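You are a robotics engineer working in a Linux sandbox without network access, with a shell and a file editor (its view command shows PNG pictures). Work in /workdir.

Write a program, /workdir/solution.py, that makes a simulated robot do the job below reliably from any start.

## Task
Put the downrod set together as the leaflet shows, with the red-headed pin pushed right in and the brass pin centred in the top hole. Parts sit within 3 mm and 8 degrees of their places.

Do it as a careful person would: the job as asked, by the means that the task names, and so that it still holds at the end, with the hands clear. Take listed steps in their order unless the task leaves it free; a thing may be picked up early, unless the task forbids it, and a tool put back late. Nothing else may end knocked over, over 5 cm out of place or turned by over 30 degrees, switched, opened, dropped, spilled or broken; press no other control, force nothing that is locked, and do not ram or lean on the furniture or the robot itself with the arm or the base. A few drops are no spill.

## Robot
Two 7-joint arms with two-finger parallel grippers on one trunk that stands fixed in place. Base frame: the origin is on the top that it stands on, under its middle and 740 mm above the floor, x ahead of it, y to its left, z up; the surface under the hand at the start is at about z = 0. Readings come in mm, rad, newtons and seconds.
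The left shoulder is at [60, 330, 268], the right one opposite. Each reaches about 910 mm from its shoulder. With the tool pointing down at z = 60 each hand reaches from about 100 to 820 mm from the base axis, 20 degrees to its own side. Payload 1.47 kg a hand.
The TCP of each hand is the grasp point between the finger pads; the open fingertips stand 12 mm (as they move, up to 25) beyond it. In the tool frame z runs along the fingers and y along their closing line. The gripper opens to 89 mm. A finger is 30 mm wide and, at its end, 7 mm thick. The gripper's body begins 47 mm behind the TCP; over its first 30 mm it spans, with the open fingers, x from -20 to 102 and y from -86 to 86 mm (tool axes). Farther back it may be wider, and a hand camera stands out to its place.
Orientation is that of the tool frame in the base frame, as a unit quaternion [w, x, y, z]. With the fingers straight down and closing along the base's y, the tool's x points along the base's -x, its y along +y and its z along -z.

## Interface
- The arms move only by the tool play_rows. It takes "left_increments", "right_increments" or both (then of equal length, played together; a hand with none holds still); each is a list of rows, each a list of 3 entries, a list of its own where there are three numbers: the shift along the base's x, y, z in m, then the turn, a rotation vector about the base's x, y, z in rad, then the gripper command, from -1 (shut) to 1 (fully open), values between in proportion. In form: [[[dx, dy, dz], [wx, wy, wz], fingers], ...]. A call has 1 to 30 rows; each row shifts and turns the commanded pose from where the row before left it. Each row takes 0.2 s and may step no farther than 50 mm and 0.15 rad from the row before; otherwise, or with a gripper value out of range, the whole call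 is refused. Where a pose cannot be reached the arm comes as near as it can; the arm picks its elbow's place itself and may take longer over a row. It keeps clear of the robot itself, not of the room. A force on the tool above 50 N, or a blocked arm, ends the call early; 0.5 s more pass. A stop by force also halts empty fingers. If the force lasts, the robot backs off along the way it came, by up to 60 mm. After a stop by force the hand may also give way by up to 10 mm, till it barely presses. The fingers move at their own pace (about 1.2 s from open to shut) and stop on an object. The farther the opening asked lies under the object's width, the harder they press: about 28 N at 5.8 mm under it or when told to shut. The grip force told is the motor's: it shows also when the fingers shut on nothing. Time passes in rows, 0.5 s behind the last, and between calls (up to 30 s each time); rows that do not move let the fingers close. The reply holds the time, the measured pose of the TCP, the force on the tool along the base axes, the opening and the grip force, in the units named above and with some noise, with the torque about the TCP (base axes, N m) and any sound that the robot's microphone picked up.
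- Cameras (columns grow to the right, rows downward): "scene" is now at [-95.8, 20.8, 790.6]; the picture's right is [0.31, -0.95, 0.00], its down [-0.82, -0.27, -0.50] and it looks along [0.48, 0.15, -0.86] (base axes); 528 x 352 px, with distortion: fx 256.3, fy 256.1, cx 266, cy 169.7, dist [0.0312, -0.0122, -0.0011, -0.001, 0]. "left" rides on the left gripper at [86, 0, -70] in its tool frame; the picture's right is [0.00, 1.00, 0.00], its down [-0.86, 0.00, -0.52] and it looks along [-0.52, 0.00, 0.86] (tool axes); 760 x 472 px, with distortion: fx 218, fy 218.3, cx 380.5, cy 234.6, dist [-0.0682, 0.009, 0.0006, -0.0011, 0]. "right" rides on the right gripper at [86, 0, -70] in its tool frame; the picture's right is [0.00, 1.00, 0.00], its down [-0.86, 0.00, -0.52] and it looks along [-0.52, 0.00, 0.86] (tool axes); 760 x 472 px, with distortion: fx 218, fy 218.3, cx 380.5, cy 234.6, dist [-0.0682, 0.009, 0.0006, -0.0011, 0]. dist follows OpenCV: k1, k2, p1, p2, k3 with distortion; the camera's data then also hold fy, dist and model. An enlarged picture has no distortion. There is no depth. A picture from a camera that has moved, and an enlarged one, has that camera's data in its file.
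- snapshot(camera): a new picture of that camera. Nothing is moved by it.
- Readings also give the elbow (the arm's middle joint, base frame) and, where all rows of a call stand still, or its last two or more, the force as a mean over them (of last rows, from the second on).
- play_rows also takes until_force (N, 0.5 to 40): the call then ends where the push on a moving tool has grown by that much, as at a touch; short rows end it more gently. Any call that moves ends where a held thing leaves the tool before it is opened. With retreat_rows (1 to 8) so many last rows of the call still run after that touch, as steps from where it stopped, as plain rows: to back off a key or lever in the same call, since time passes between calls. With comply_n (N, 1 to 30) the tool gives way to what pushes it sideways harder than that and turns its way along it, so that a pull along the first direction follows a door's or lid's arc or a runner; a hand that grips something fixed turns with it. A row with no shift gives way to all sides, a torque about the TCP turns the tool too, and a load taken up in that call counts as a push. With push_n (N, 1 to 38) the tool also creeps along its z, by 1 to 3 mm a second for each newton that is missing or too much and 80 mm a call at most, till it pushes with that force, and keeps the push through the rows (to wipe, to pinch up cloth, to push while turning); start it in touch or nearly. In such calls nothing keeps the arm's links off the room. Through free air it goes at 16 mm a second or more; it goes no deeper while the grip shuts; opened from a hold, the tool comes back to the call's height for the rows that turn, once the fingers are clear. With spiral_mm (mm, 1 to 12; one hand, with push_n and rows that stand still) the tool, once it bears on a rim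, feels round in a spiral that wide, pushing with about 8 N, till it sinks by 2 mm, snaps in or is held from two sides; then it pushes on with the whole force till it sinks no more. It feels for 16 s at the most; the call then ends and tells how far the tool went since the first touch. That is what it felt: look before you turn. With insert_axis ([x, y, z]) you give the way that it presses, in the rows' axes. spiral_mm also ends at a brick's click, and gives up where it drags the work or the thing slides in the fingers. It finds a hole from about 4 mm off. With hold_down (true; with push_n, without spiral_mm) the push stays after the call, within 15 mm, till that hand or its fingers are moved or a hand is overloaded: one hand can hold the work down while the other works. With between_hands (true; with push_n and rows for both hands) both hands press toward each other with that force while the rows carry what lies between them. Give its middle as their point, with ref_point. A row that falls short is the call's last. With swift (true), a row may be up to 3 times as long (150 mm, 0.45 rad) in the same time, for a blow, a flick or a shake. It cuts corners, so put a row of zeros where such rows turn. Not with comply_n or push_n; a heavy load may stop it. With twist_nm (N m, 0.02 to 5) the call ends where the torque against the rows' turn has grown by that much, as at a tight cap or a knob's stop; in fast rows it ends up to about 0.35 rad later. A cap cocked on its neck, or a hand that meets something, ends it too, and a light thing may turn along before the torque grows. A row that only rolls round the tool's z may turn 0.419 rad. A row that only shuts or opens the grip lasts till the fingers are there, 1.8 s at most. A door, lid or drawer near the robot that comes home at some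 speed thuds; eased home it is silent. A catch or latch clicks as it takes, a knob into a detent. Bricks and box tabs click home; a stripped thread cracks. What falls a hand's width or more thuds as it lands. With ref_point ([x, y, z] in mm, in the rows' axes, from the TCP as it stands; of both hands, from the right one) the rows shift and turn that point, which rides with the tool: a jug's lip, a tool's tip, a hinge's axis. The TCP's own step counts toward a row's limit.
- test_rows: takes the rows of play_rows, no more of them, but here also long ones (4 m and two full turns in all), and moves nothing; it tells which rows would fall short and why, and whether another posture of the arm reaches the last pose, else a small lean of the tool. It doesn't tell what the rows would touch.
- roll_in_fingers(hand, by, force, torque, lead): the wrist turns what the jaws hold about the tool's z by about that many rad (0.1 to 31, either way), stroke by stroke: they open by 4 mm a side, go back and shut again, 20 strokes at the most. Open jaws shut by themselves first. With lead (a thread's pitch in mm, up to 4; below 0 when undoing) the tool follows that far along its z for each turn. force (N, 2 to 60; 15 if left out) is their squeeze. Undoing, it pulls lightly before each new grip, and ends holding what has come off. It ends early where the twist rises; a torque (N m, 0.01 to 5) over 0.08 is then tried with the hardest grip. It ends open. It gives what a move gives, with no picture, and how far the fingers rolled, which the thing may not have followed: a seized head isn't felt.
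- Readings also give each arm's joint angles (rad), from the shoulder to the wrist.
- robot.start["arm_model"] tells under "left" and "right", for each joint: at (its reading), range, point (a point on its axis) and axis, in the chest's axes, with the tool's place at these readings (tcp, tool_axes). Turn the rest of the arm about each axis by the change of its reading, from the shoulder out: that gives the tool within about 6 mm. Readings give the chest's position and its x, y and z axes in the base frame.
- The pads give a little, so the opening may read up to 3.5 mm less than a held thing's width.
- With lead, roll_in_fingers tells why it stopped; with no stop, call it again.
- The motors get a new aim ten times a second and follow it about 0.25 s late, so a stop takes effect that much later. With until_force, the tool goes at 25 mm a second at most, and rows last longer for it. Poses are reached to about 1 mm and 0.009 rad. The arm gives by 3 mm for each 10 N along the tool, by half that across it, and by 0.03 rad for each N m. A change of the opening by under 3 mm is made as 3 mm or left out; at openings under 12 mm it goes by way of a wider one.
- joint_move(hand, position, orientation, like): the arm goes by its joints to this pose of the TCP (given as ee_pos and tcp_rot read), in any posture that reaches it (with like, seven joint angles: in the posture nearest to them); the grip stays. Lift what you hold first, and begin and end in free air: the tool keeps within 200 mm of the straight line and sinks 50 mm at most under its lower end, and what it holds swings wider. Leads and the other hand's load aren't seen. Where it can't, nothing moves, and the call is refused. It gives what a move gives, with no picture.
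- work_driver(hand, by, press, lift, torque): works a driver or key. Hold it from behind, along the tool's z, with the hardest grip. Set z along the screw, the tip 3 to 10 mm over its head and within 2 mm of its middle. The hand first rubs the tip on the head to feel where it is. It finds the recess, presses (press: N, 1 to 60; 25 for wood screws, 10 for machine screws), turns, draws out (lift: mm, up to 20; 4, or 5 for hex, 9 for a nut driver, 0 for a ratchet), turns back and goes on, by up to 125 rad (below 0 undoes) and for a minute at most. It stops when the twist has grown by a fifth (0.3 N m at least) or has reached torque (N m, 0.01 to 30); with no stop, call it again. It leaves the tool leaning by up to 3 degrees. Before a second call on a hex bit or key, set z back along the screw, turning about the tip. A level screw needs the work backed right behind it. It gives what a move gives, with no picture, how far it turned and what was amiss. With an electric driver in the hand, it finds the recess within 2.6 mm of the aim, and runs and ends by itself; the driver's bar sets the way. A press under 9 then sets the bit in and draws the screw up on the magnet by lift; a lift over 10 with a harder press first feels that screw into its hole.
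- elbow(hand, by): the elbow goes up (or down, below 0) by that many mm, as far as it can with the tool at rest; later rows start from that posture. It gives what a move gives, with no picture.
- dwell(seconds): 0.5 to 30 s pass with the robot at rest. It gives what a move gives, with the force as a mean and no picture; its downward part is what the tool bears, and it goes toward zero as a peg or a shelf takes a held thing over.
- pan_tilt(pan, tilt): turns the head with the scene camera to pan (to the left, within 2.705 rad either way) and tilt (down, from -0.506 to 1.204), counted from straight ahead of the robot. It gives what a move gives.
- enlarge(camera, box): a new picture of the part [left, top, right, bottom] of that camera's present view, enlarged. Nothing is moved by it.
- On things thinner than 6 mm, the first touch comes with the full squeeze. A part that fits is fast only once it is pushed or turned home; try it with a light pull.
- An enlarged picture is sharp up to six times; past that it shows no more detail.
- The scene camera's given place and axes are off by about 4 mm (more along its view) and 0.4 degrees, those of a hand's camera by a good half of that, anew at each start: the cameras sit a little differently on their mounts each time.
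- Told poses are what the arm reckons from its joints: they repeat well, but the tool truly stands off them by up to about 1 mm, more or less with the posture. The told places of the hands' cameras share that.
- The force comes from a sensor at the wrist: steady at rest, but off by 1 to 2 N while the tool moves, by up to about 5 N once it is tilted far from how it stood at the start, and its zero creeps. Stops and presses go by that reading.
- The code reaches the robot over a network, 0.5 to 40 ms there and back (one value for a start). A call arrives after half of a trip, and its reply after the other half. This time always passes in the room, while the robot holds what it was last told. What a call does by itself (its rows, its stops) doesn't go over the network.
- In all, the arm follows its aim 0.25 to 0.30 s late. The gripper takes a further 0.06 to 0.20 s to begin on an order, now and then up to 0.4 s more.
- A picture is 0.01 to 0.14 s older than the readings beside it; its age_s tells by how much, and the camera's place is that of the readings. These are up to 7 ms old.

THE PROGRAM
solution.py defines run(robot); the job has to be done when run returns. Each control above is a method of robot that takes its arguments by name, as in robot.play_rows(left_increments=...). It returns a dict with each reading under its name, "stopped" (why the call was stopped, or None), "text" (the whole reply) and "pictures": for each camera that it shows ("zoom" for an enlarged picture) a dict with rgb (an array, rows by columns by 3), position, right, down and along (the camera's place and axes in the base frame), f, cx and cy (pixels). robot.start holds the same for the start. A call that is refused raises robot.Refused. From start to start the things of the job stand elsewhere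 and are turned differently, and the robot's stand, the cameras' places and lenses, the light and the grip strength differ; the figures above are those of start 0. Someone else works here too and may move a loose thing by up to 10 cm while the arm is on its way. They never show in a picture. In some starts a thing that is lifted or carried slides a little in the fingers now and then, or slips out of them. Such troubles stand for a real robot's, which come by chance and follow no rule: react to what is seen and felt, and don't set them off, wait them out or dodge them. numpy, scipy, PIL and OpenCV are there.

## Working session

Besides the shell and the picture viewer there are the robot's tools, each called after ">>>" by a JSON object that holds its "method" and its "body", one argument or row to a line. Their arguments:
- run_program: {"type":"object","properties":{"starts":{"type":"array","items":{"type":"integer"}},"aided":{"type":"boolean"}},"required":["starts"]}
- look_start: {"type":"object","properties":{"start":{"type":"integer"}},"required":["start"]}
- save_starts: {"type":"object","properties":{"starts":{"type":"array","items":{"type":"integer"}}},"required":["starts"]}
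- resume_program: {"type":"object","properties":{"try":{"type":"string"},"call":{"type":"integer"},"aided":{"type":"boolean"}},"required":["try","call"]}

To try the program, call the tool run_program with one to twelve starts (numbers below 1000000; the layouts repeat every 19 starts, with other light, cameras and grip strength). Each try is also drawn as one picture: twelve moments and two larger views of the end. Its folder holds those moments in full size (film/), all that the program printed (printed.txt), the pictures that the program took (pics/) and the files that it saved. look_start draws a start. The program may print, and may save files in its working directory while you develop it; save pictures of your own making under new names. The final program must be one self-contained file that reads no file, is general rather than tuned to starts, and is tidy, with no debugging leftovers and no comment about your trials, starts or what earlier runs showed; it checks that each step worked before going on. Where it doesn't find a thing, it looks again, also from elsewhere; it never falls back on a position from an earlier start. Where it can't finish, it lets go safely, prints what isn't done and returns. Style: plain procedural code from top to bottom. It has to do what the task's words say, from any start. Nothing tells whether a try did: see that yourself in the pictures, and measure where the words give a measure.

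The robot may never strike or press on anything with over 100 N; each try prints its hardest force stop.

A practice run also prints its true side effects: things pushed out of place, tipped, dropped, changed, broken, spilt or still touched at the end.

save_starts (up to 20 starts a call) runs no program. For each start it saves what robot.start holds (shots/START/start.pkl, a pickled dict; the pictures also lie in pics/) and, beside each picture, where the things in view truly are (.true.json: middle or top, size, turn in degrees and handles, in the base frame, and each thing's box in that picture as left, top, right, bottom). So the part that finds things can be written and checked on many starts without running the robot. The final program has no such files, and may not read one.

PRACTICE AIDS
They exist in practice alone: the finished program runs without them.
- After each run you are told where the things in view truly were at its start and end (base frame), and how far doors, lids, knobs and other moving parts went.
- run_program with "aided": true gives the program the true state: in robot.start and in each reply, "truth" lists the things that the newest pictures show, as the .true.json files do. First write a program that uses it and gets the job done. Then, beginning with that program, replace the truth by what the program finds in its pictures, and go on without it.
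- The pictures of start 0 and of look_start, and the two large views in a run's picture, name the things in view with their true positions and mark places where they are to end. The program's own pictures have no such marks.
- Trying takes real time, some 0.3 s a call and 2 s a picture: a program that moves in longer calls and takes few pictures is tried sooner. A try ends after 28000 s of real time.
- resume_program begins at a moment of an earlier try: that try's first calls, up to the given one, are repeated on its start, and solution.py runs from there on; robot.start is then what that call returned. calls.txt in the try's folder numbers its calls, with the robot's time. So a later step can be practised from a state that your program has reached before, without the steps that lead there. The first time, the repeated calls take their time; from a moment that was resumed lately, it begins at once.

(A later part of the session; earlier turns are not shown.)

View /workdir/pics/m1.png

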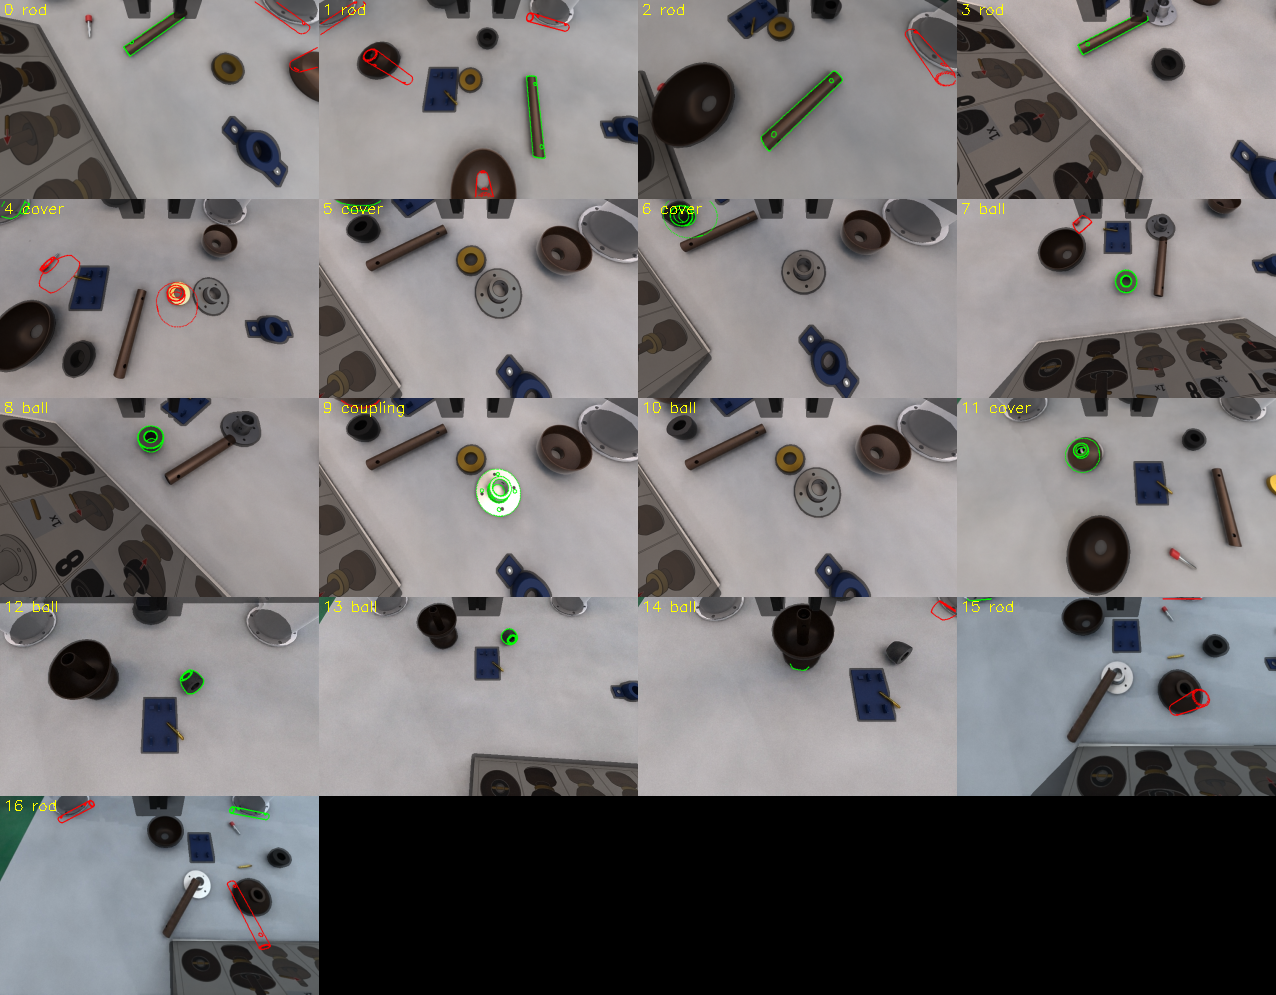

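```bash
cd /workdir && wc -l src/*.py && cat src/a_head.py src/b_parts.py
```

```text
   88 src/a_head.py
  125 src/b_parts.py
  360 src/c_vision.py
  337 src/d_robot.py
  334 src/e_handling.py
  355 src/f_steps.py
 1599 total
"""Puts the downrod set together: coupling, rod, red-headed pin, cover, ring, cup, ball, brass pin.

Lengths are in mm and angles in rad. A pose is a pair (origin, axes) in the base frame. Every part
is a solid of revolution about its z; it is measured by fitting its outline to a hand's picture.
"""
import itertools

import cv2
import numpy as np
from scipy.optimize import least_squares
from scipy.spatial.transform import Rotation

UP = np.array([0.0, 0.0, 1.0])
LEVEL = np.eye(3)


class Setback(Exception):
    """A step did not work out; the text says what was seen or felt."""


# ---------------------------------------------------------------- geometry

def turn(vector):
    return Rotation.from_rotvec(vector).as_matrix()


def turn_between(old, new):
    return Rotation.from_matrix(new @ old.T).as_rotvec()


def unit(v):
    return v / np.maximum(np.linalg.norm(v, axis=-1, keepdims=True), 1e-9)


def wrap(angle):
    return (angle + np.pi) % (2 * np.pi) - np.pi


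def heading(angle):
    return np.stack([np.cos(angle), np.sin(angle), 0.0 * angle], -1)


def bearing(v):
    return np.arctan2(v[1], v[0])


def flat(point):
    return np.array([point[0], point[1], 0.0])


def apart(a, b):
    return np.hypot(a[0] - b[0], a[1] - b[1])


def align(old, new):
    """The smallest turn that takes one direction to the other."""
    axis = np.cross(old, new)
    return turn(unit(axis) * np.arctan2(np.linalg.norm(axis), old @ new))


def axes_along(direction):
    """Axes with z along the direction and y level."""
    z = unit(direction)
    y = unit(np.cross(UP, z))
    return np.column_stack([np.cross(y, z), y, z])


def compose(outer, inner):
    return outer[0] + outer[1] @ inner[0], outer[1] @ inner[1]


def relative(frame, pose):
    return frame[1].T @ (pose[0] - frame[0]), frame[1].T @ pose[1]


def shifted(pose, by):
    return pose[0] + by, pose[1]


def circle(radius, z, count):
    return radius * heading(np.arange(count) * 2 * np.pi / count) + z * UP


def block(*spans, gap):
    """A grid of points that fills the box with these (low, high) spans."""
    lines = [np.linspace(a, b, int(np.ceil(abs(b - a) / gap)) + 1) for a, b in spans]
    return np.stack(np.meshgrid(*lines, indexing="ij"), -1).reshape(-1, len(spans))


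# ---------------------------------------------------------------- the things of the job

def solid(profile, holes=()):
    """A solid of revolution from its (radius, z) profile; holes are the rims of its drillings.

    field tells the distance from it on a 0.2 mm grid of its section; skin is points all over it."""
    profile = np.array(profile, float)
    radius, height = profile.max(0)
    section = np.zeros((int(height * 5) + 300, int(radius * 5) + 150), np.uint8)
    cv2.fillPoly(section, [np.round((profile * 5 + [0, 150]) * 16).astype(np.int32)], 1, shift=4)
    outside, inside = [cv2.distanceTransform(image, cv2.DIST_L2, 5) for image in (1 - section, section)]
    rims = np.vstack([np.linspace(a, b, int(np.linalg.norm(b - a) / 12) + 1, endpoint=False)
                      for a, b in zip(profile, np.roll(profile, -1, 0))])
    return dict(profile=profile, radius=radius, height=height, holes=list(holes), field=(outside - inside) / 5,
                skin=np.vstack([circle(r, z, 8 + 4 * int(r / 12)) for r, z in rims]))


def gap_to(shape, points):
    """How far points in the solid's own frame are from it, true up to 30 mm; below 0 inside it."""
    rows, columns = shape["field"].shape
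    r = np.minimum(np.round(np.hypot(points[..., 0], points[..., 1]) * 5).astype(int), columns - 1)
    return shape["field"][np.clip(np.round(points[..., 2] * 5 + 150).astype(int), 0, rows - 1), r]


def skin_of(name, pose):
    return pose[0] + SHAPES[name]["skin"] @ pose[1].T


def middle_of(name, pose):
    return pose[0] + pose[1][:, 2] * SHAPES[name]["height"] / 2


def reversed_pose(name, pose):
    """The pose of the part in the same place with its ends swapped."""
    return pose[0] + SHAPES[name]["height"] * pose[1][:, 2], pose[1] @ turn([np.pi, 0, 0])


def cross_hole(wall, z, radius):
    y, dz, _ = circle(radius, 0, 20).T
    return [np.column_stack([side * np.sqrt(wall ** 2 - y ** 2), y, z + dz]) for side in (1, -1)]


SOCKET_FLOOR, SOCKET_RADIUS, SOCKET_HOLE, SOCKET_TOP = 5.0, 16.0, 22.0, 36.0
ROD_RADIUS, ROD_HOLE, ROD_LENGTH = 10.5, 128.0, 145.0
RED_SHAFT = 36.0

SHAPES = dict(
    coupling=solid([(10.8, 0), (36, 0), (36, 4.5), (18, 4.5), (16, 6.5), (16, 36), (11.8, 36), (10.8, 34.2)],
                   cross_hole(SOCKET_RADIUS, SOCKET_HOLE, 3.25)
                   + [circle(2.7, 4.5, 14) + 27 * heading(np.radians(a)) for a in (45, 135, 225, 315)]),
    rod=solid([(8.6, 0), (9.7, 0), (10.5, 0.8), (10.5, 144.2), (9.7, 145), (8.6, 145)],
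              cross_hole(ROD_RADIUS, 17, 3.2) + cross_hole(ROD_RADIUS, ROD_HOLE, 3.2)),
    red=solid([(0, 0), (1.2, 0), (3, 2.8), (3, 36), (6.5, 36), (6.5, 49), (5.7, 50), (0, 50)]),
    cover=solid([(38, 0), (40, 0), (40, 22), (37, 26), (28, 32), (16.7, 35), (16.7, 45.2), (15.9, 46),
                 (10.9, 46), (10.9, 32), (38, 22)]),
    ring=solid([(11.9, 0), (23.4, 0), (24, 0.6), (24, 10.4), (23.4, 11), (11.9, 11), (10.95, 9.9), (10.95, 1)]),
    cup=solid([(11.2, 0), (22, 0), (28, 4), (32, 8), (40, 18), (46.4, 29), (49.3, 39), (50, 46), (48.4, 46),
               (47.5, 39), (44.5, 29), (38.5, 18.5), (31, 9), (27, 5), (22, 2.5), (11.2, 1.6)]),
    ball=solid([(12, 0), (15.5, 0), (19, 5), (21.2, 11), (22.5, 17), (23, 23), (23, 29), (22, 30), (12, 30),
                (11, 29), (11, 1)]),
    brass=solid([(0, 0), (1.2, 0), (3, 2.8), (3, 39.2), (1.2, 42), (0, 42)]),
)
PINS = ("red", "brass")
TITLES = dict(coupling="coupling", rod="rod", red="red-headed pin", cover="cover", ring="trim ring",
              cup="ceiling cup", ball="hanger ball", brass="brass pin")

# How high each part's lower face lies on the finished set.
SEATS = dict(cover=6.0, ring=52.4, cup=63.4, ball=66.0)

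# For a standing part: its width between the pads and the height of the fingertips on it.
GRIPS = dict(coupling=(32, 16), rod=(21, 112), cover=(33.3, 36), ring=(48, 1.5), cup=(5.5, 36), ball=(45.6, 18))
CUP_WALL = 46.5

# The pin rest, a plate with four posts: x, y, half length, half width and height of each.
REST_BLOCKS = [(0, 0, 44.5, 31, 3.5), (-27.5, 21.5, 7.5, 2, 17), (-27.5, -3.5, 7.5, 2, 17),
               (28.5, 15.5, 7.5, 2, 17), (28.5, -15.5, 7.5, 2, 17)]


def wire_frame(blocks):
    """A thing known by the edges of its upright blocks, all but the first standing on the first."""
    lines, floor = [], blocks[0][4]
    for x, y, length, width, height in blocks:
        corners = [np.array([x + i * length, y + j * width, floor]) for i, j in ((1, 1), (1, -1), (-1, -1), (-1, 1))]
        lines += zip(corners, np.roll(corners, 1, 0))
        lines += [(corner, flat(corner) + height * UP) for corner in corners if height > floor]
    points = [np.linspace(a, b, int(np.linalg.norm(b - a) / 2) + 2)[1:-1] for a, b in lines]
    tangents = [np.tile(unit(b - a), (len(line), 1)) for (a, b), line in zip(lines, points)]
    return dict(wires=(np.vstack(points), np.vstack(tangents)))


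SHAPES["rest"] = wire_frame(REST_BLOCKS)

# What tells a standing part from above: level circles (radius, z) that are rims, and those of its colour.
SIGNS = dict(
    coupling=dict(rims=[(36, 4), (16, 36), (11, 36)], colour="pale", faces=[(22, 4), (32, 4)]),
    rod=dict(rims=[(10.5, 145)], colour="dark", faces=[(7, 50), (7, 80), (7, 110), (7, 140)]),
    cover=dict(rims=[(40, 2), (40, 22), (16.7, 46), (11, 46)], colour="dark", faces=[(24, 33), (34, 24)]),
    ring=dict(rims=[(24, 11), (11, 11)], colour="gold", faces=[(17.5, 11)]),
    cup=dict(rims=[(50, 46), (11.2, 1)], colour="dark", faces=[(44, 46), (30, 30)]),
    ball=dict(rims=[(23, 30), (11, 30)], colour="dark", faces=[(17, 30)]),
)

USUAL_SCORE = dict(coupling=0.58, rod=0.75, red=0.58, cover=0.7, ring=0.8, cup=0.76, ball=0.82, brass=0.74)

# The leaflet is a sloping board; this is how dark its print is, coarsely.
LEAFLET_WIDTH, LEAFLET_FACE, LEAFLET_DEPTH, LEAFLET_SLOPE = 420.0, 300.0, 193.0, np.radians(62)
LEAFLET_PRINT = (
    ".+++++++++.+++..............",
    ".....++....++....+..+++...+.",
    "....+++....+....++..+#+..++.",
    "........#....+.....+....#+..",
    "..+#....#....#.....#...+##..",
    ".+##++..#....#....###...#+..",
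    ".+++++..#....#+...###..+##+.",
    "........++..++++..+++.+####.",
    "++..##+..+##+.+++..+..+++++.",
    "...+.....+++..+..+###+......",
    ".+###..+##..+##+.#####+####.",
    "..##+.+###+.####.+###+#####+",
    "..+#...+##...##+.+###++####.",
    "..##+..###..+##+.####+.+##..",
    "..+++..+++..+++++.+++....+++",
)
```

```bash
cd /workdir && cat src/c_vision.py
```

```text
# ---------------------------------------------------------------- outlines in pictures

def project(view, points):
    q = (points - view["eye"]) @ view["axes"]
    depth = np.maximum(q[..., 2], 1.0)
    x, y = q[..., 0] / depth, q[..., 1] / depth
    r2 = np.minimum(x * x + y * y, 4.0)
    scale = view["f"] * (1 + view["dist"][0] * r2 + view["dist"][1] * r2 * r2)
    return np.stack([x * scale + view["cx"], y * scale + view["cy"]], -1)


def on_plane(view, pixels, z):
    """Where the rays through these pixels of an enlarged picture meet the level z."""
    ray = np.insert((pixels - [view["cx"], view["cy"]]) / view["f"], 2, 1.0, -1) @ view["axes"].T
    return view["eye"] + ray * (z - view["eye"][2]) / np.minimum(ray[..., 2:], -1e-3)


def in_picture(view, pixels, border=4):
    size = np.array(view["rgb"].shape[1::-1])
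    return ((pixels >= border) & (pixels < size - border)).all(-1)


def sample(image, pixels):
    where = np.ascontiguousarray(pixels.reshape(-1, pixels.shape[-2], 2), np.float32)
    return cv2.remap(image, where, None, cv2.INTER_LINEAR).reshape(pixels.shape[:-1] + image.shape[2:])


def gradients(rgb, blur):
    image = cv2.GaussianBlur(np.sqrt(rgb.astype(np.float32) + 12), (0, 0), blur)
    gx, gy = cv2.Sobel(image, -1, 1, 0) * blur / 8, cv2.Sobel(image, -1, 0, 1) * blur / 8
    return np.dstack([(gx * gx).mean(2), (gx * gy).mean(2), (gy * gy).mean(2)])


def edge_across(gradient, nx, ny):
    across = gradient[..., 0] * nx * nx + 2 * gradient[..., 1] * nx * ny + gradient[..., 2] * ny * ny
    return np.sqrt(np.maximum(3 * across - 2 * (gradient[..., 0] + gradient[..., 2]), 0))


def edges(view, blur, pixels, normals):
    """How strong an edge with the given normal is at each pixel."""
    if blur not in view:
        view[blur] = gradients(view["rgb"], blur)
    return edge_across(sample(view[blur], pixels), normals[..., 0], normals[..., 1])


def soft(strength):
    return strength / (strength + 0.15)


def behind(shape, points, eye, depth):
    """Which points (in the solid's own frame) the solid hides from the eye."""
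    ray = points[:, None] + unit(eye - points)[:, None] * np.arange(0.6, depth, 0.6)[:, None]
    return (gap_to(shape, ray) < -0.5).any(1)


def screened(view, points, name):
    """Which points of the named thing are hidden by the fingers, their load or the parts already fitted."""
    hidden = np.zeros(len(points), bool)
    for screen, (origin, axes) in view["screens"].items():
        if screen != name:
            hidden |= behind(SHAPES[screen], (points - origin) @ axes, (view["eye"] - origin) @ axes, 150)
    tcp, axes = view["tool"]
    ray = (points - tcp) @ axes + ((view["eye"] - points) @ axes) * np.linspace(0, 0.95, 120)[:, None, None]
    back = fingertip(view["gap"]) + 1 - ray[..., 2]
    out = np.abs(ray[..., 1]) - view["gap"] / 2
    return hidden | ((np.abs(ray[..., 0]) < 17) & (back > 0) & (out > -0.6) & (out < 9 + 0.4 * back)).any(0)


def hole_rims(shape, eye):
    """Points and tangents of the drillings that face the eye."""
    points = np.vstack(shape["holes"])
    tangents = np.vstack([unit(np.roll(rim, -1, 0) - np.roll(rim, 1, 0)) for rim in shape["holes"]])
    facing = (unit(points[:, :2]) * unit(eye[:2] - points[:, :2])).sum(1) > 0.4
    facing |= np.hypot(points[:, 0], points[:, 1]) > 20
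    return points[facing], tangents[facing]


def outline(shape, eye):
    """Points and tangents of the rims and silhouettes seen from the eye, in the solid's own frame."""
    if "wires" in shape:
        return shape["wires"]
    corners = shape["profile"]
    sides = np.roll(corners, -1, 0) - corners
    normals = unit(sides[:, ::-1] * [1, -1])
    distance, azimuth = np.hypot(eye[0], eye[1]), bearing(eye)
    found = [hole_rims(shape, eye)] if shape["holes"] else []
    for (r, z), side, before, normal in zip(corners, sides, np.roll(normals, 1, 0), normals):
        if r > 0:
            t = np.linspace(0, 2 * np.pi, int(np.clip(4.2 * r, 24, 90)), endpoint=False)
            a, b = [n[0] * (distance * np.cos(t) - r) + n[1] * (eye[2] - z) > 0 for n in (before, normal)]
            t = azimuth + t[a | b if before @ normal < 0.8 else a != b]
            found.append((r * heading(t) + z * UP, heading(t + np.pi / 2)))
        graze = normal[0] * r - normal[1] * (eye[2] - z)
        if normal[0] > 0 and abs(graze) < normal[0] * distance:
            count = int(np.ceil(np.linalg.norm(side) / 1.5))
            line = [r, z] + side * (np.arange(count)[:, None] + 0.5) / count
            for t in azimuth + np.array([1, -1]) * np.arccos(graze / (normal[0] * distance)):
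                plane = np.array([heading(t), UP])
                found.append((line @ plane, np.tile(unit(side) @ plane, (count, 1))))
    points, tangents = [np.vstack(part) for part in zip(*found)]
    seen = ~behind(shape, points, eye, np.hypot(2 * shape["radius"], shape["height"]))
    return points[seen], tangents[seen]


def traced(name, view, pose, points, tangents):
    """The outline points that show in the picture, with their pixels and normals there."""
    placed = pose[0] + points @ pose[1].T
    pixels = project(view, placed)
    normals = unit(project(view, placed + 0.2 * tangents @ pose[1].T) - pixels)[:, ::-1] * [1, -1]
    shown = in_picture(view, pixels) & ~screened(view, placed, name)
    return points[shown], pixels[shown], normals[shown]


def match(name, view, pose, reach):
    """Slides the outline by up to reach mm to its best place and pairs its points with edges."""
    points, pixels, normals = traced(name, view, pose, *outline(SHAPES[name], (view["eye"] - pose[0]) @ pose[1]))
    if len(points) < 12:
        return dict(points=points, normals=normals, target=pixels, weight=np.zeros(len(points)), score=0.0)
    span = max(2.0, reach * view["f"] / np.linalg.norm(view["eye"] - pose[0] - pose[1] @ points.mean(0)))
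    for blur in (4.0, 2.0, 1.0):
        if blur == 1 or span >= 5 * blur:
            shifts = block((-span, span), (-span, span), gap=blur if blur > 1 else 0.7)
            scores = soft(edges(view, blur, pixels + shifts[:, None], normals)).mean(1)
            pixels, span = pixels + shifts[scores.argmax()], min(span, 2.5 * blur)
    steps = np.arange(-3, 3.01, 0.5)
    strength = edges(view, 1.0, pixels + steps[:, None, None] * normals, normals)
    peak = (strength[1:-1] >= strength[:-2]) & (strength[1:-1] > strength[2:])
    best = (peak * soft(strength[1:-1]) * np.exp(-steps[1:-1, None] ** 2 / 8)).argmax(0)
    low, top, high = [strength[best + k, np.arange(len(best))] for k in range(3)]
    offset = steps[best + 1] + 0.25 * np.clip((high - low) / np.maximum(2 * top - low - high, 1e-6), -1, 1)
    return dict(points=points, normals=normals, target=pixels + offset[:, None] * normals,
                weight=soft(top) * peak[best, np.arange(len(best))], score=scores.max())


def misfit(pairs, view, pose):
    error = project(view, pose[0] + pairs["points"] @ pose[1].T) - pairs["target"]
    return (error * pairs["normals"]).sum(1) * pairs["weight"]


def fit(name, views, pose, spread, reach, frame=LEVEL, pivot=0.0):
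    """The pose that best explains the pictures, and its score from 0 to 1.

    spread tells how far the pose may be off along and about the axes of frame; it turns about
    the point of its own z given by pivot."""
    spread = np.array(spread, float)
    x = np.zeros(np.count_nonzero(spread))

    def placed(x):
        change = np.zeros(6)
        change[spread > 0] = x * spread[spread > 0]
        axes = turn(frame @ change[3:]) @ pose[1]
        return pose[0] + frame @ change[:3] + (pose[1] - axes)[:, 2] * pivot, axes

    def errors(x):
        trial = placed(x)
        return np.hstack([0.5 * misfit(pairs, view, trial) for pairs, view in zip(found, views)] + [x])

    for slide in (reach, reach / 2, min(reach / 4, 0.5), 0):
        found = [match(name, view, placed(x), slide) for view in views]
        x = least_squares(errors, x, loss="soft_l1", f_scale=0.5, max_nfev=10).x
    return placed(x), np.mean([pairs["score"] for pairs in found])


def hole_evidence(name, view, pose):
    """Positive if the picture shows drillings where the part in this pose would have them."""
    eye = (view["eye"] - pose[0]) @ pose[1]
    points, tangents = hole_rims(SHAPES[name], eye)
    seen = ~behind(SHAPES[name], points, eye, 60)
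    _, pixels, normals = traced(name, view, pose, points[seen], tangents[seen])
    return (soft(edges(view, 1.0, pixels, normals)) - 0.3).sum() if len(pixels) else 0.0


def spun(name, view, pose):
    """The pose turned about its z so that its drillings lie on those seen, and how plain they are."""
    options = [(pose[0], pose[1] @ turn(UP * angle)) for angle in np.radians(np.arange(0, 180, 2))]
    scores = [hole_evidence(name, view, option) for option in options]
    return options[np.argmax(scores)], max(scores)


# ---------------------------------------------------------------- finding things on the table

MAP_CORNER, MAP_CELL = np.array([-20.0, -720.0]), 1.5


def leaflet_face(u, v):
    """Points of the leaflet's face, u to the left and v up from the middle of its lower edge."""
    return np.stack([v * np.cos(LEAFLET_SLOPE), u, v * np.sin(LEAFLET_SLOPE)], -1)


def find_leaflet(view):
    """The pose of the middle of the leaflet's lower edge (x into the board), and the likeness."""
    dark = np.array([[".+#".index(c) for c in row] for row in LEAFLET_PRINT], float)
    row, column = (np.indices(dark.shape).reshape(2, -1) + 0.5) / np.array(dark.shape)[:, None]
    face = leaflet_face(LEAFLET_WIDTH * (0.5 - column), LEAFLET_FACE * (1 - row))
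    wanted = unit(dark.mean() - dark.ravel())
    grey = view["rgb"].mean(2).astype(np.float32)
    middle, span = np.array([500.0, 0.0, 0.0]), np.array([300.0, 560.0, 1.2])
    for step, blur in ((16.0, 3.0), (4.0, 1.5)):
        image = cv2.GaussianBlur(grey, (0, 0), blur)
        places = middle[:2] + block((-span[0], span[0]), (-span[1], span[1]), gap=step)
        results = []
        for yaw in middle[2] + np.arange(-span[2], span[2] + 1e-6, step / 160):
            seen = sample(image, project(view, np.insert(places, 2, 0, 1)[:, None] + face @ turn(UP * yaw).T))
            seen -= seen.mean(1, keepdims=True)
            likeness = seen @ wanted / np.hypot(np.linalg.norm(seen, axis=1), 100)
            results.append((likeness.max(), *places[likeness.argmax()], yaw))
        score, *middle = max(results)
        span = np.array([24.0, 24.0, 0.15])
    return (flat(middle), turn(UP * middle[2])), score


def blot(mask, view, points, margin):
    """Clears from a picture's mask what the hull of these points covers."""
    hull = cv2.convexHull(np.clip(project(view, points), -2e4, 2e4).astype(np.int32))
    cv2.fillConvexPoly(mask, hull, 0)
    cv2.polylines(mask, [hull], True, 0, 2 * margin)


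def open_table(view):
    """A mask of the picture without the leaflet, the robot's feet and what is far away."""
    height, width = view["rgb"].shape[:2]
    ground = on_plane(view, np.dstack(np.meshgrid(np.arange(width), np.arange(height))), 0)
    mask = ((np.abs(ground[..., 0] - 350) < 370) & (np.abs(ground[..., 1]) < 720)).astype(np.uint8)
    origin, axes = world["leaflet"]
    mask[((ground - origin) @ axes)[..., 0] > LEAFLET_DEPTH] = 0
    corners = leaflet_face(*block((-LEAFLET_WIDTH / 2, LEAFLET_WIDTH / 2), (0, LEAFLET_FACE), gap=60).T)
    blot(mask, view, origin + np.vstack([corners, corners * [1, 1, 0]]) @ axes.T, 6)
    for foot in (*SHOULDER.values(), np.zeros(3)):
        blot(mask, view, foot + circle(56, 0, 16), 1)
    for name, pose in view["screens"].items():
        blot(mask, view, skin_of(name, pose), 2)
    for side in (1, -1):
        pad = block((-17, 17), (0, 16), (-20, fingertip(view["gap"]) + 1), gap=50) + [0, view["gap"] / 2, 0]
        blot(mask, view, view["tool"][0] + (pad * [1, side, 1]) @ view["tool"][1].T, 2)
    return mask


def colours(view, mask):
    """Masks of the colours of the parts, judged against the bare table."""
    rgb = cv2.GaussianBlur(view["rgb"].astype(np.float32), (0, 0), 0.8) + 4
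    pale = (mask > 0) & (rgb.min(2) > 0.65 * rgb.max(2)) & (rgb.mean(2) > 0.6 * np.percentile(rgb, 70))
    table = np.median(rgb[pale], 0) if pale.sum() > 500 else np.median(rgb, (0, 1))
    r, g, b = np.moveaxis(rgb / table, 2, 0)
    light = (r + g + b) / 3
    found = dict(red=(r > 1.6 * g) & (r > 1.6 * b) & (r > 0.5),
                 gold=(g > 1.35 * b) & (r > 1.55 * b) & (r < 1.55 * g) & (r > 0.4),
                 blue=(b > 1.5 * r) & (b > 1.2 * g))
    plain = ~(found["red"] | found["gold"] | found["blue"])
    found.update(dark=plain & (light < 0.7) & (g < 1.3 * r), pale=plain & (light > 0.6))
    return {name: (where & (mask > 0)).astype(np.uint8) for name, where in found.items()}


def circle_mean(layers, view, radius, z):
    """For each place on the map, the mean of the layers round a level circle over that place.

    The layers show the picture as cast on the table; each point takes the one for its direction."""
    grow = view["eye"][2] / (view["eye"][2] - z)
    offsets = np.round(circle(radius * grow / MAP_CELL, 0, 32)).astype(int)
    total = sum(np.roll(layers[k // 2 % len(layers)], -offset[:2], (0, 1)) for k, offset in enumerate(offsets))
    under = (view["eye"][1::-1] - MAP_CORNER[::-1]) / MAP_CELL
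    back = np.column_stack([grow * np.eye(2), (1 - grow) * under])
    return cv2.warpAffine(total / 32, back, total.shape[::-1], flags=cv2.INTER_LINEAR | cv2.WARP_INVERSE_MAP)


def find_standing(view, mask, tints, names):
    """Candidates (score, name, pose) for the parts that stand on the table."""
    cells = MAP_CORNER + MAP_CELL * np.moveaxis(np.indices((500, 960)), 0, -1)
    pixels = project(view, np.insert(cells, 2, 0, -1))
    gradient = gradients(sample(view["rgb"], pixels), 1.0)
    valid = cv2.erode(sample(mask, pixels), np.ones((5, 5), np.uint8))
    rims = [valid * soft(edge_across(gradient, np.sin(a), np.cos(a))).astype(np.float32)
            for a in (np.arange(8) + 0.25) * np.pi / 8]
    candidates = []
    for name in names:
        sign = SIGNS[name]
        tint = [sample(tints[sign["colour"]], pixels).astype(np.float32)]
        likeness = (np.mean([circle_mean(rims, view, *rim) for rim in sign["rims"]], 0)
                    * np.mean([circle_mean(tint, view, *face) for face in sign["faces"]], 0) ** 2)
        for _ in range(3):
            cell = np.unravel_index(likeness.argmax(), likeness.shape)
            if likeness[cell] < 0.1:
                break
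            pose, score = fit(name, [view], (flat(cells[cell]), LEVEL), [3, 3, 0, 0, 0, 0], 2)
            candidates.append((np.sqrt(score * likeness[cell]), name, pose))
            cv2.circle(likeness, (int(cell[1]), int(cell[0])), 20, 0, -1)
    return candidates


def blobs(view, mask, z):
    """The mask's patches as points on the level z, the largest first."""
    count, labels, stats, _ = cv2.connectedComponentsWithStats(cv2.dilate(mask, np.ones((3, 3), np.uint8)))
    order = [k for k in 1 + np.argsort(-stats[1:, cv2.CC_STAT_AREA]) if stats[k, cv2.CC_STAT_AREA] > 20]
    return [on_plane(view, np.argwhere((labels == k) & (mask > 0))[:, ::-1], z) for k in order[:6]]


def lying(name, point, yaw):
    """The pose of a pin that lies with the middle of its coloured part at this point."""
    direction = unit(heading(yaw) + UP * (0.11 if name == "red" else 0))
    return point - direction * (43 if name == "red" else 21), axes_along(direction)


def find_pin(view, tint, name):
    """Candidates (score, name, pose) for a pin, from the patches of its colour."""
    candidates = []
    for patch in blobs(view, tint, 6.5 if name == "red" else 3.0):
        middle, size, angle = cv2.minAreaRect(patch[:, :2].astype(np.float32))
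        if not (8 < max(size) < 32 if name == "red" else 15 < max(size) < 58 and min(size) < 18):
            continue
        point = np.array([*middle, patch[0, 2]])
        yaws = np.arange(0, 360, 10) if name == "red" else angle + 90 * (size[1] > size[0]) + np.arange(-8, 9, 4)
        poses = [lying(name, point, yaw) for yaw in np.radians(yaws)]
        pose = max(poses, key=lambda pose: match(name, view, pose, 3)["score"])
        pose, score = fit(name, [view], pose, [3, 3, 0, 0, 0, 0.1], 3, pivot=SHAPES[name]["height"] / 2)
        candidates.append((score, name, pose))
    return candidates


def find_rest(view, blue):
    """The pose of the pin rest if all of it shows in the picture."""
    for patch in blobs(view, blue, REST_BLOCKS[0][4]):
        middle, size, angle = cv2.minAreaRect(patch[:, :2].astype(np.float32))
        if 82 < max(size) < 105 and 56 < min(size) < 78:
            yaw = np.radians(angle + 90 * (size[1] > size[0]))
            return max((fit("rest", [view], (flat(middle), turn(UP * (yaw + half))), [3, 3, 0, 0, 0, 0.05], 6)
                        for half in (0, np.pi)), key=lambda result: result[1])[0]
    return None


def any_attitude(name, views, point, yaw, reach):
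    """The pose and score of a part that may lie any way round, seen in line with this point."""
    shape, view = SHAPES[name], views[-1]
    slopes = np.radians((-25, -12, 0, 12, 25) if name == "rod" else (-65, -40, -15, 10, 35, 60))
    yaws = yaw + np.radians((-6, 0, 6) if name == "rod" else np.arange(0, 360, 30))
    attitudes = [axes_along(heading(a) + np.tan(slope) * UP) for slope in slopes for a in yaws]
    poses = []
    for axes in attitudes + [LEVEL, turn([np.pi, 0, 0])]:
        middle = axes[:, 2] * shape["height"] / 2
        z = middle[2] - (shape["skin"] @ axes[2]).min()
        poses.append((view["eye"] + (point - view["eye"]) * (view["eye"][2] - z) / (view["eye"][2] - point[2]) - middle,
                      axes))
    poses.sort(key=lambda pose: -match(name, view, pose, reach)["score"])
    spread = [10, 10, 3 * len(views), 0.2, 0.2, 0.2]
    return max((fit(name, views, pose, spread, reach, pivot=shape["height"] / 2) for pose in poses[:6]),
               key=lambda result: result[1])


def find_fallen(view, mask, name):
    """Candidates (score, name, pose) for a part in any attitude, from the edges that the mask leaves."""
    gradient = gradients(view["rgb"], 1.0)
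    busy = mask * (gradient[..., 0] + gradient[..., 2] > 0.04).astype(np.uint8)
    across = max(2 * SHAPES[name]["radius"], SHAPES[name]["height"])
    candidates = []
    for patch in blobs(view, cv2.morphologyEx(busy, cv2.MORPH_CLOSE, np.ones((11, 11), np.uint8)), 15):
        middle, size, angle = cv2.minAreaRect(patch[:, :2].astype(np.float32))
        if 0.55 * across < max(size) < 1.7 * across and min(size) > 0.7 * SHAPES[name]["radius"]:
            yaw = np.radians(angle + 90 * (size[1] > size[0]))
            pose, score = any_attitude(name, [view], np.array([*middle, 15]), yaw, 0.2 * across)
            candidates.append((score, name, pose))
    return candidates
```

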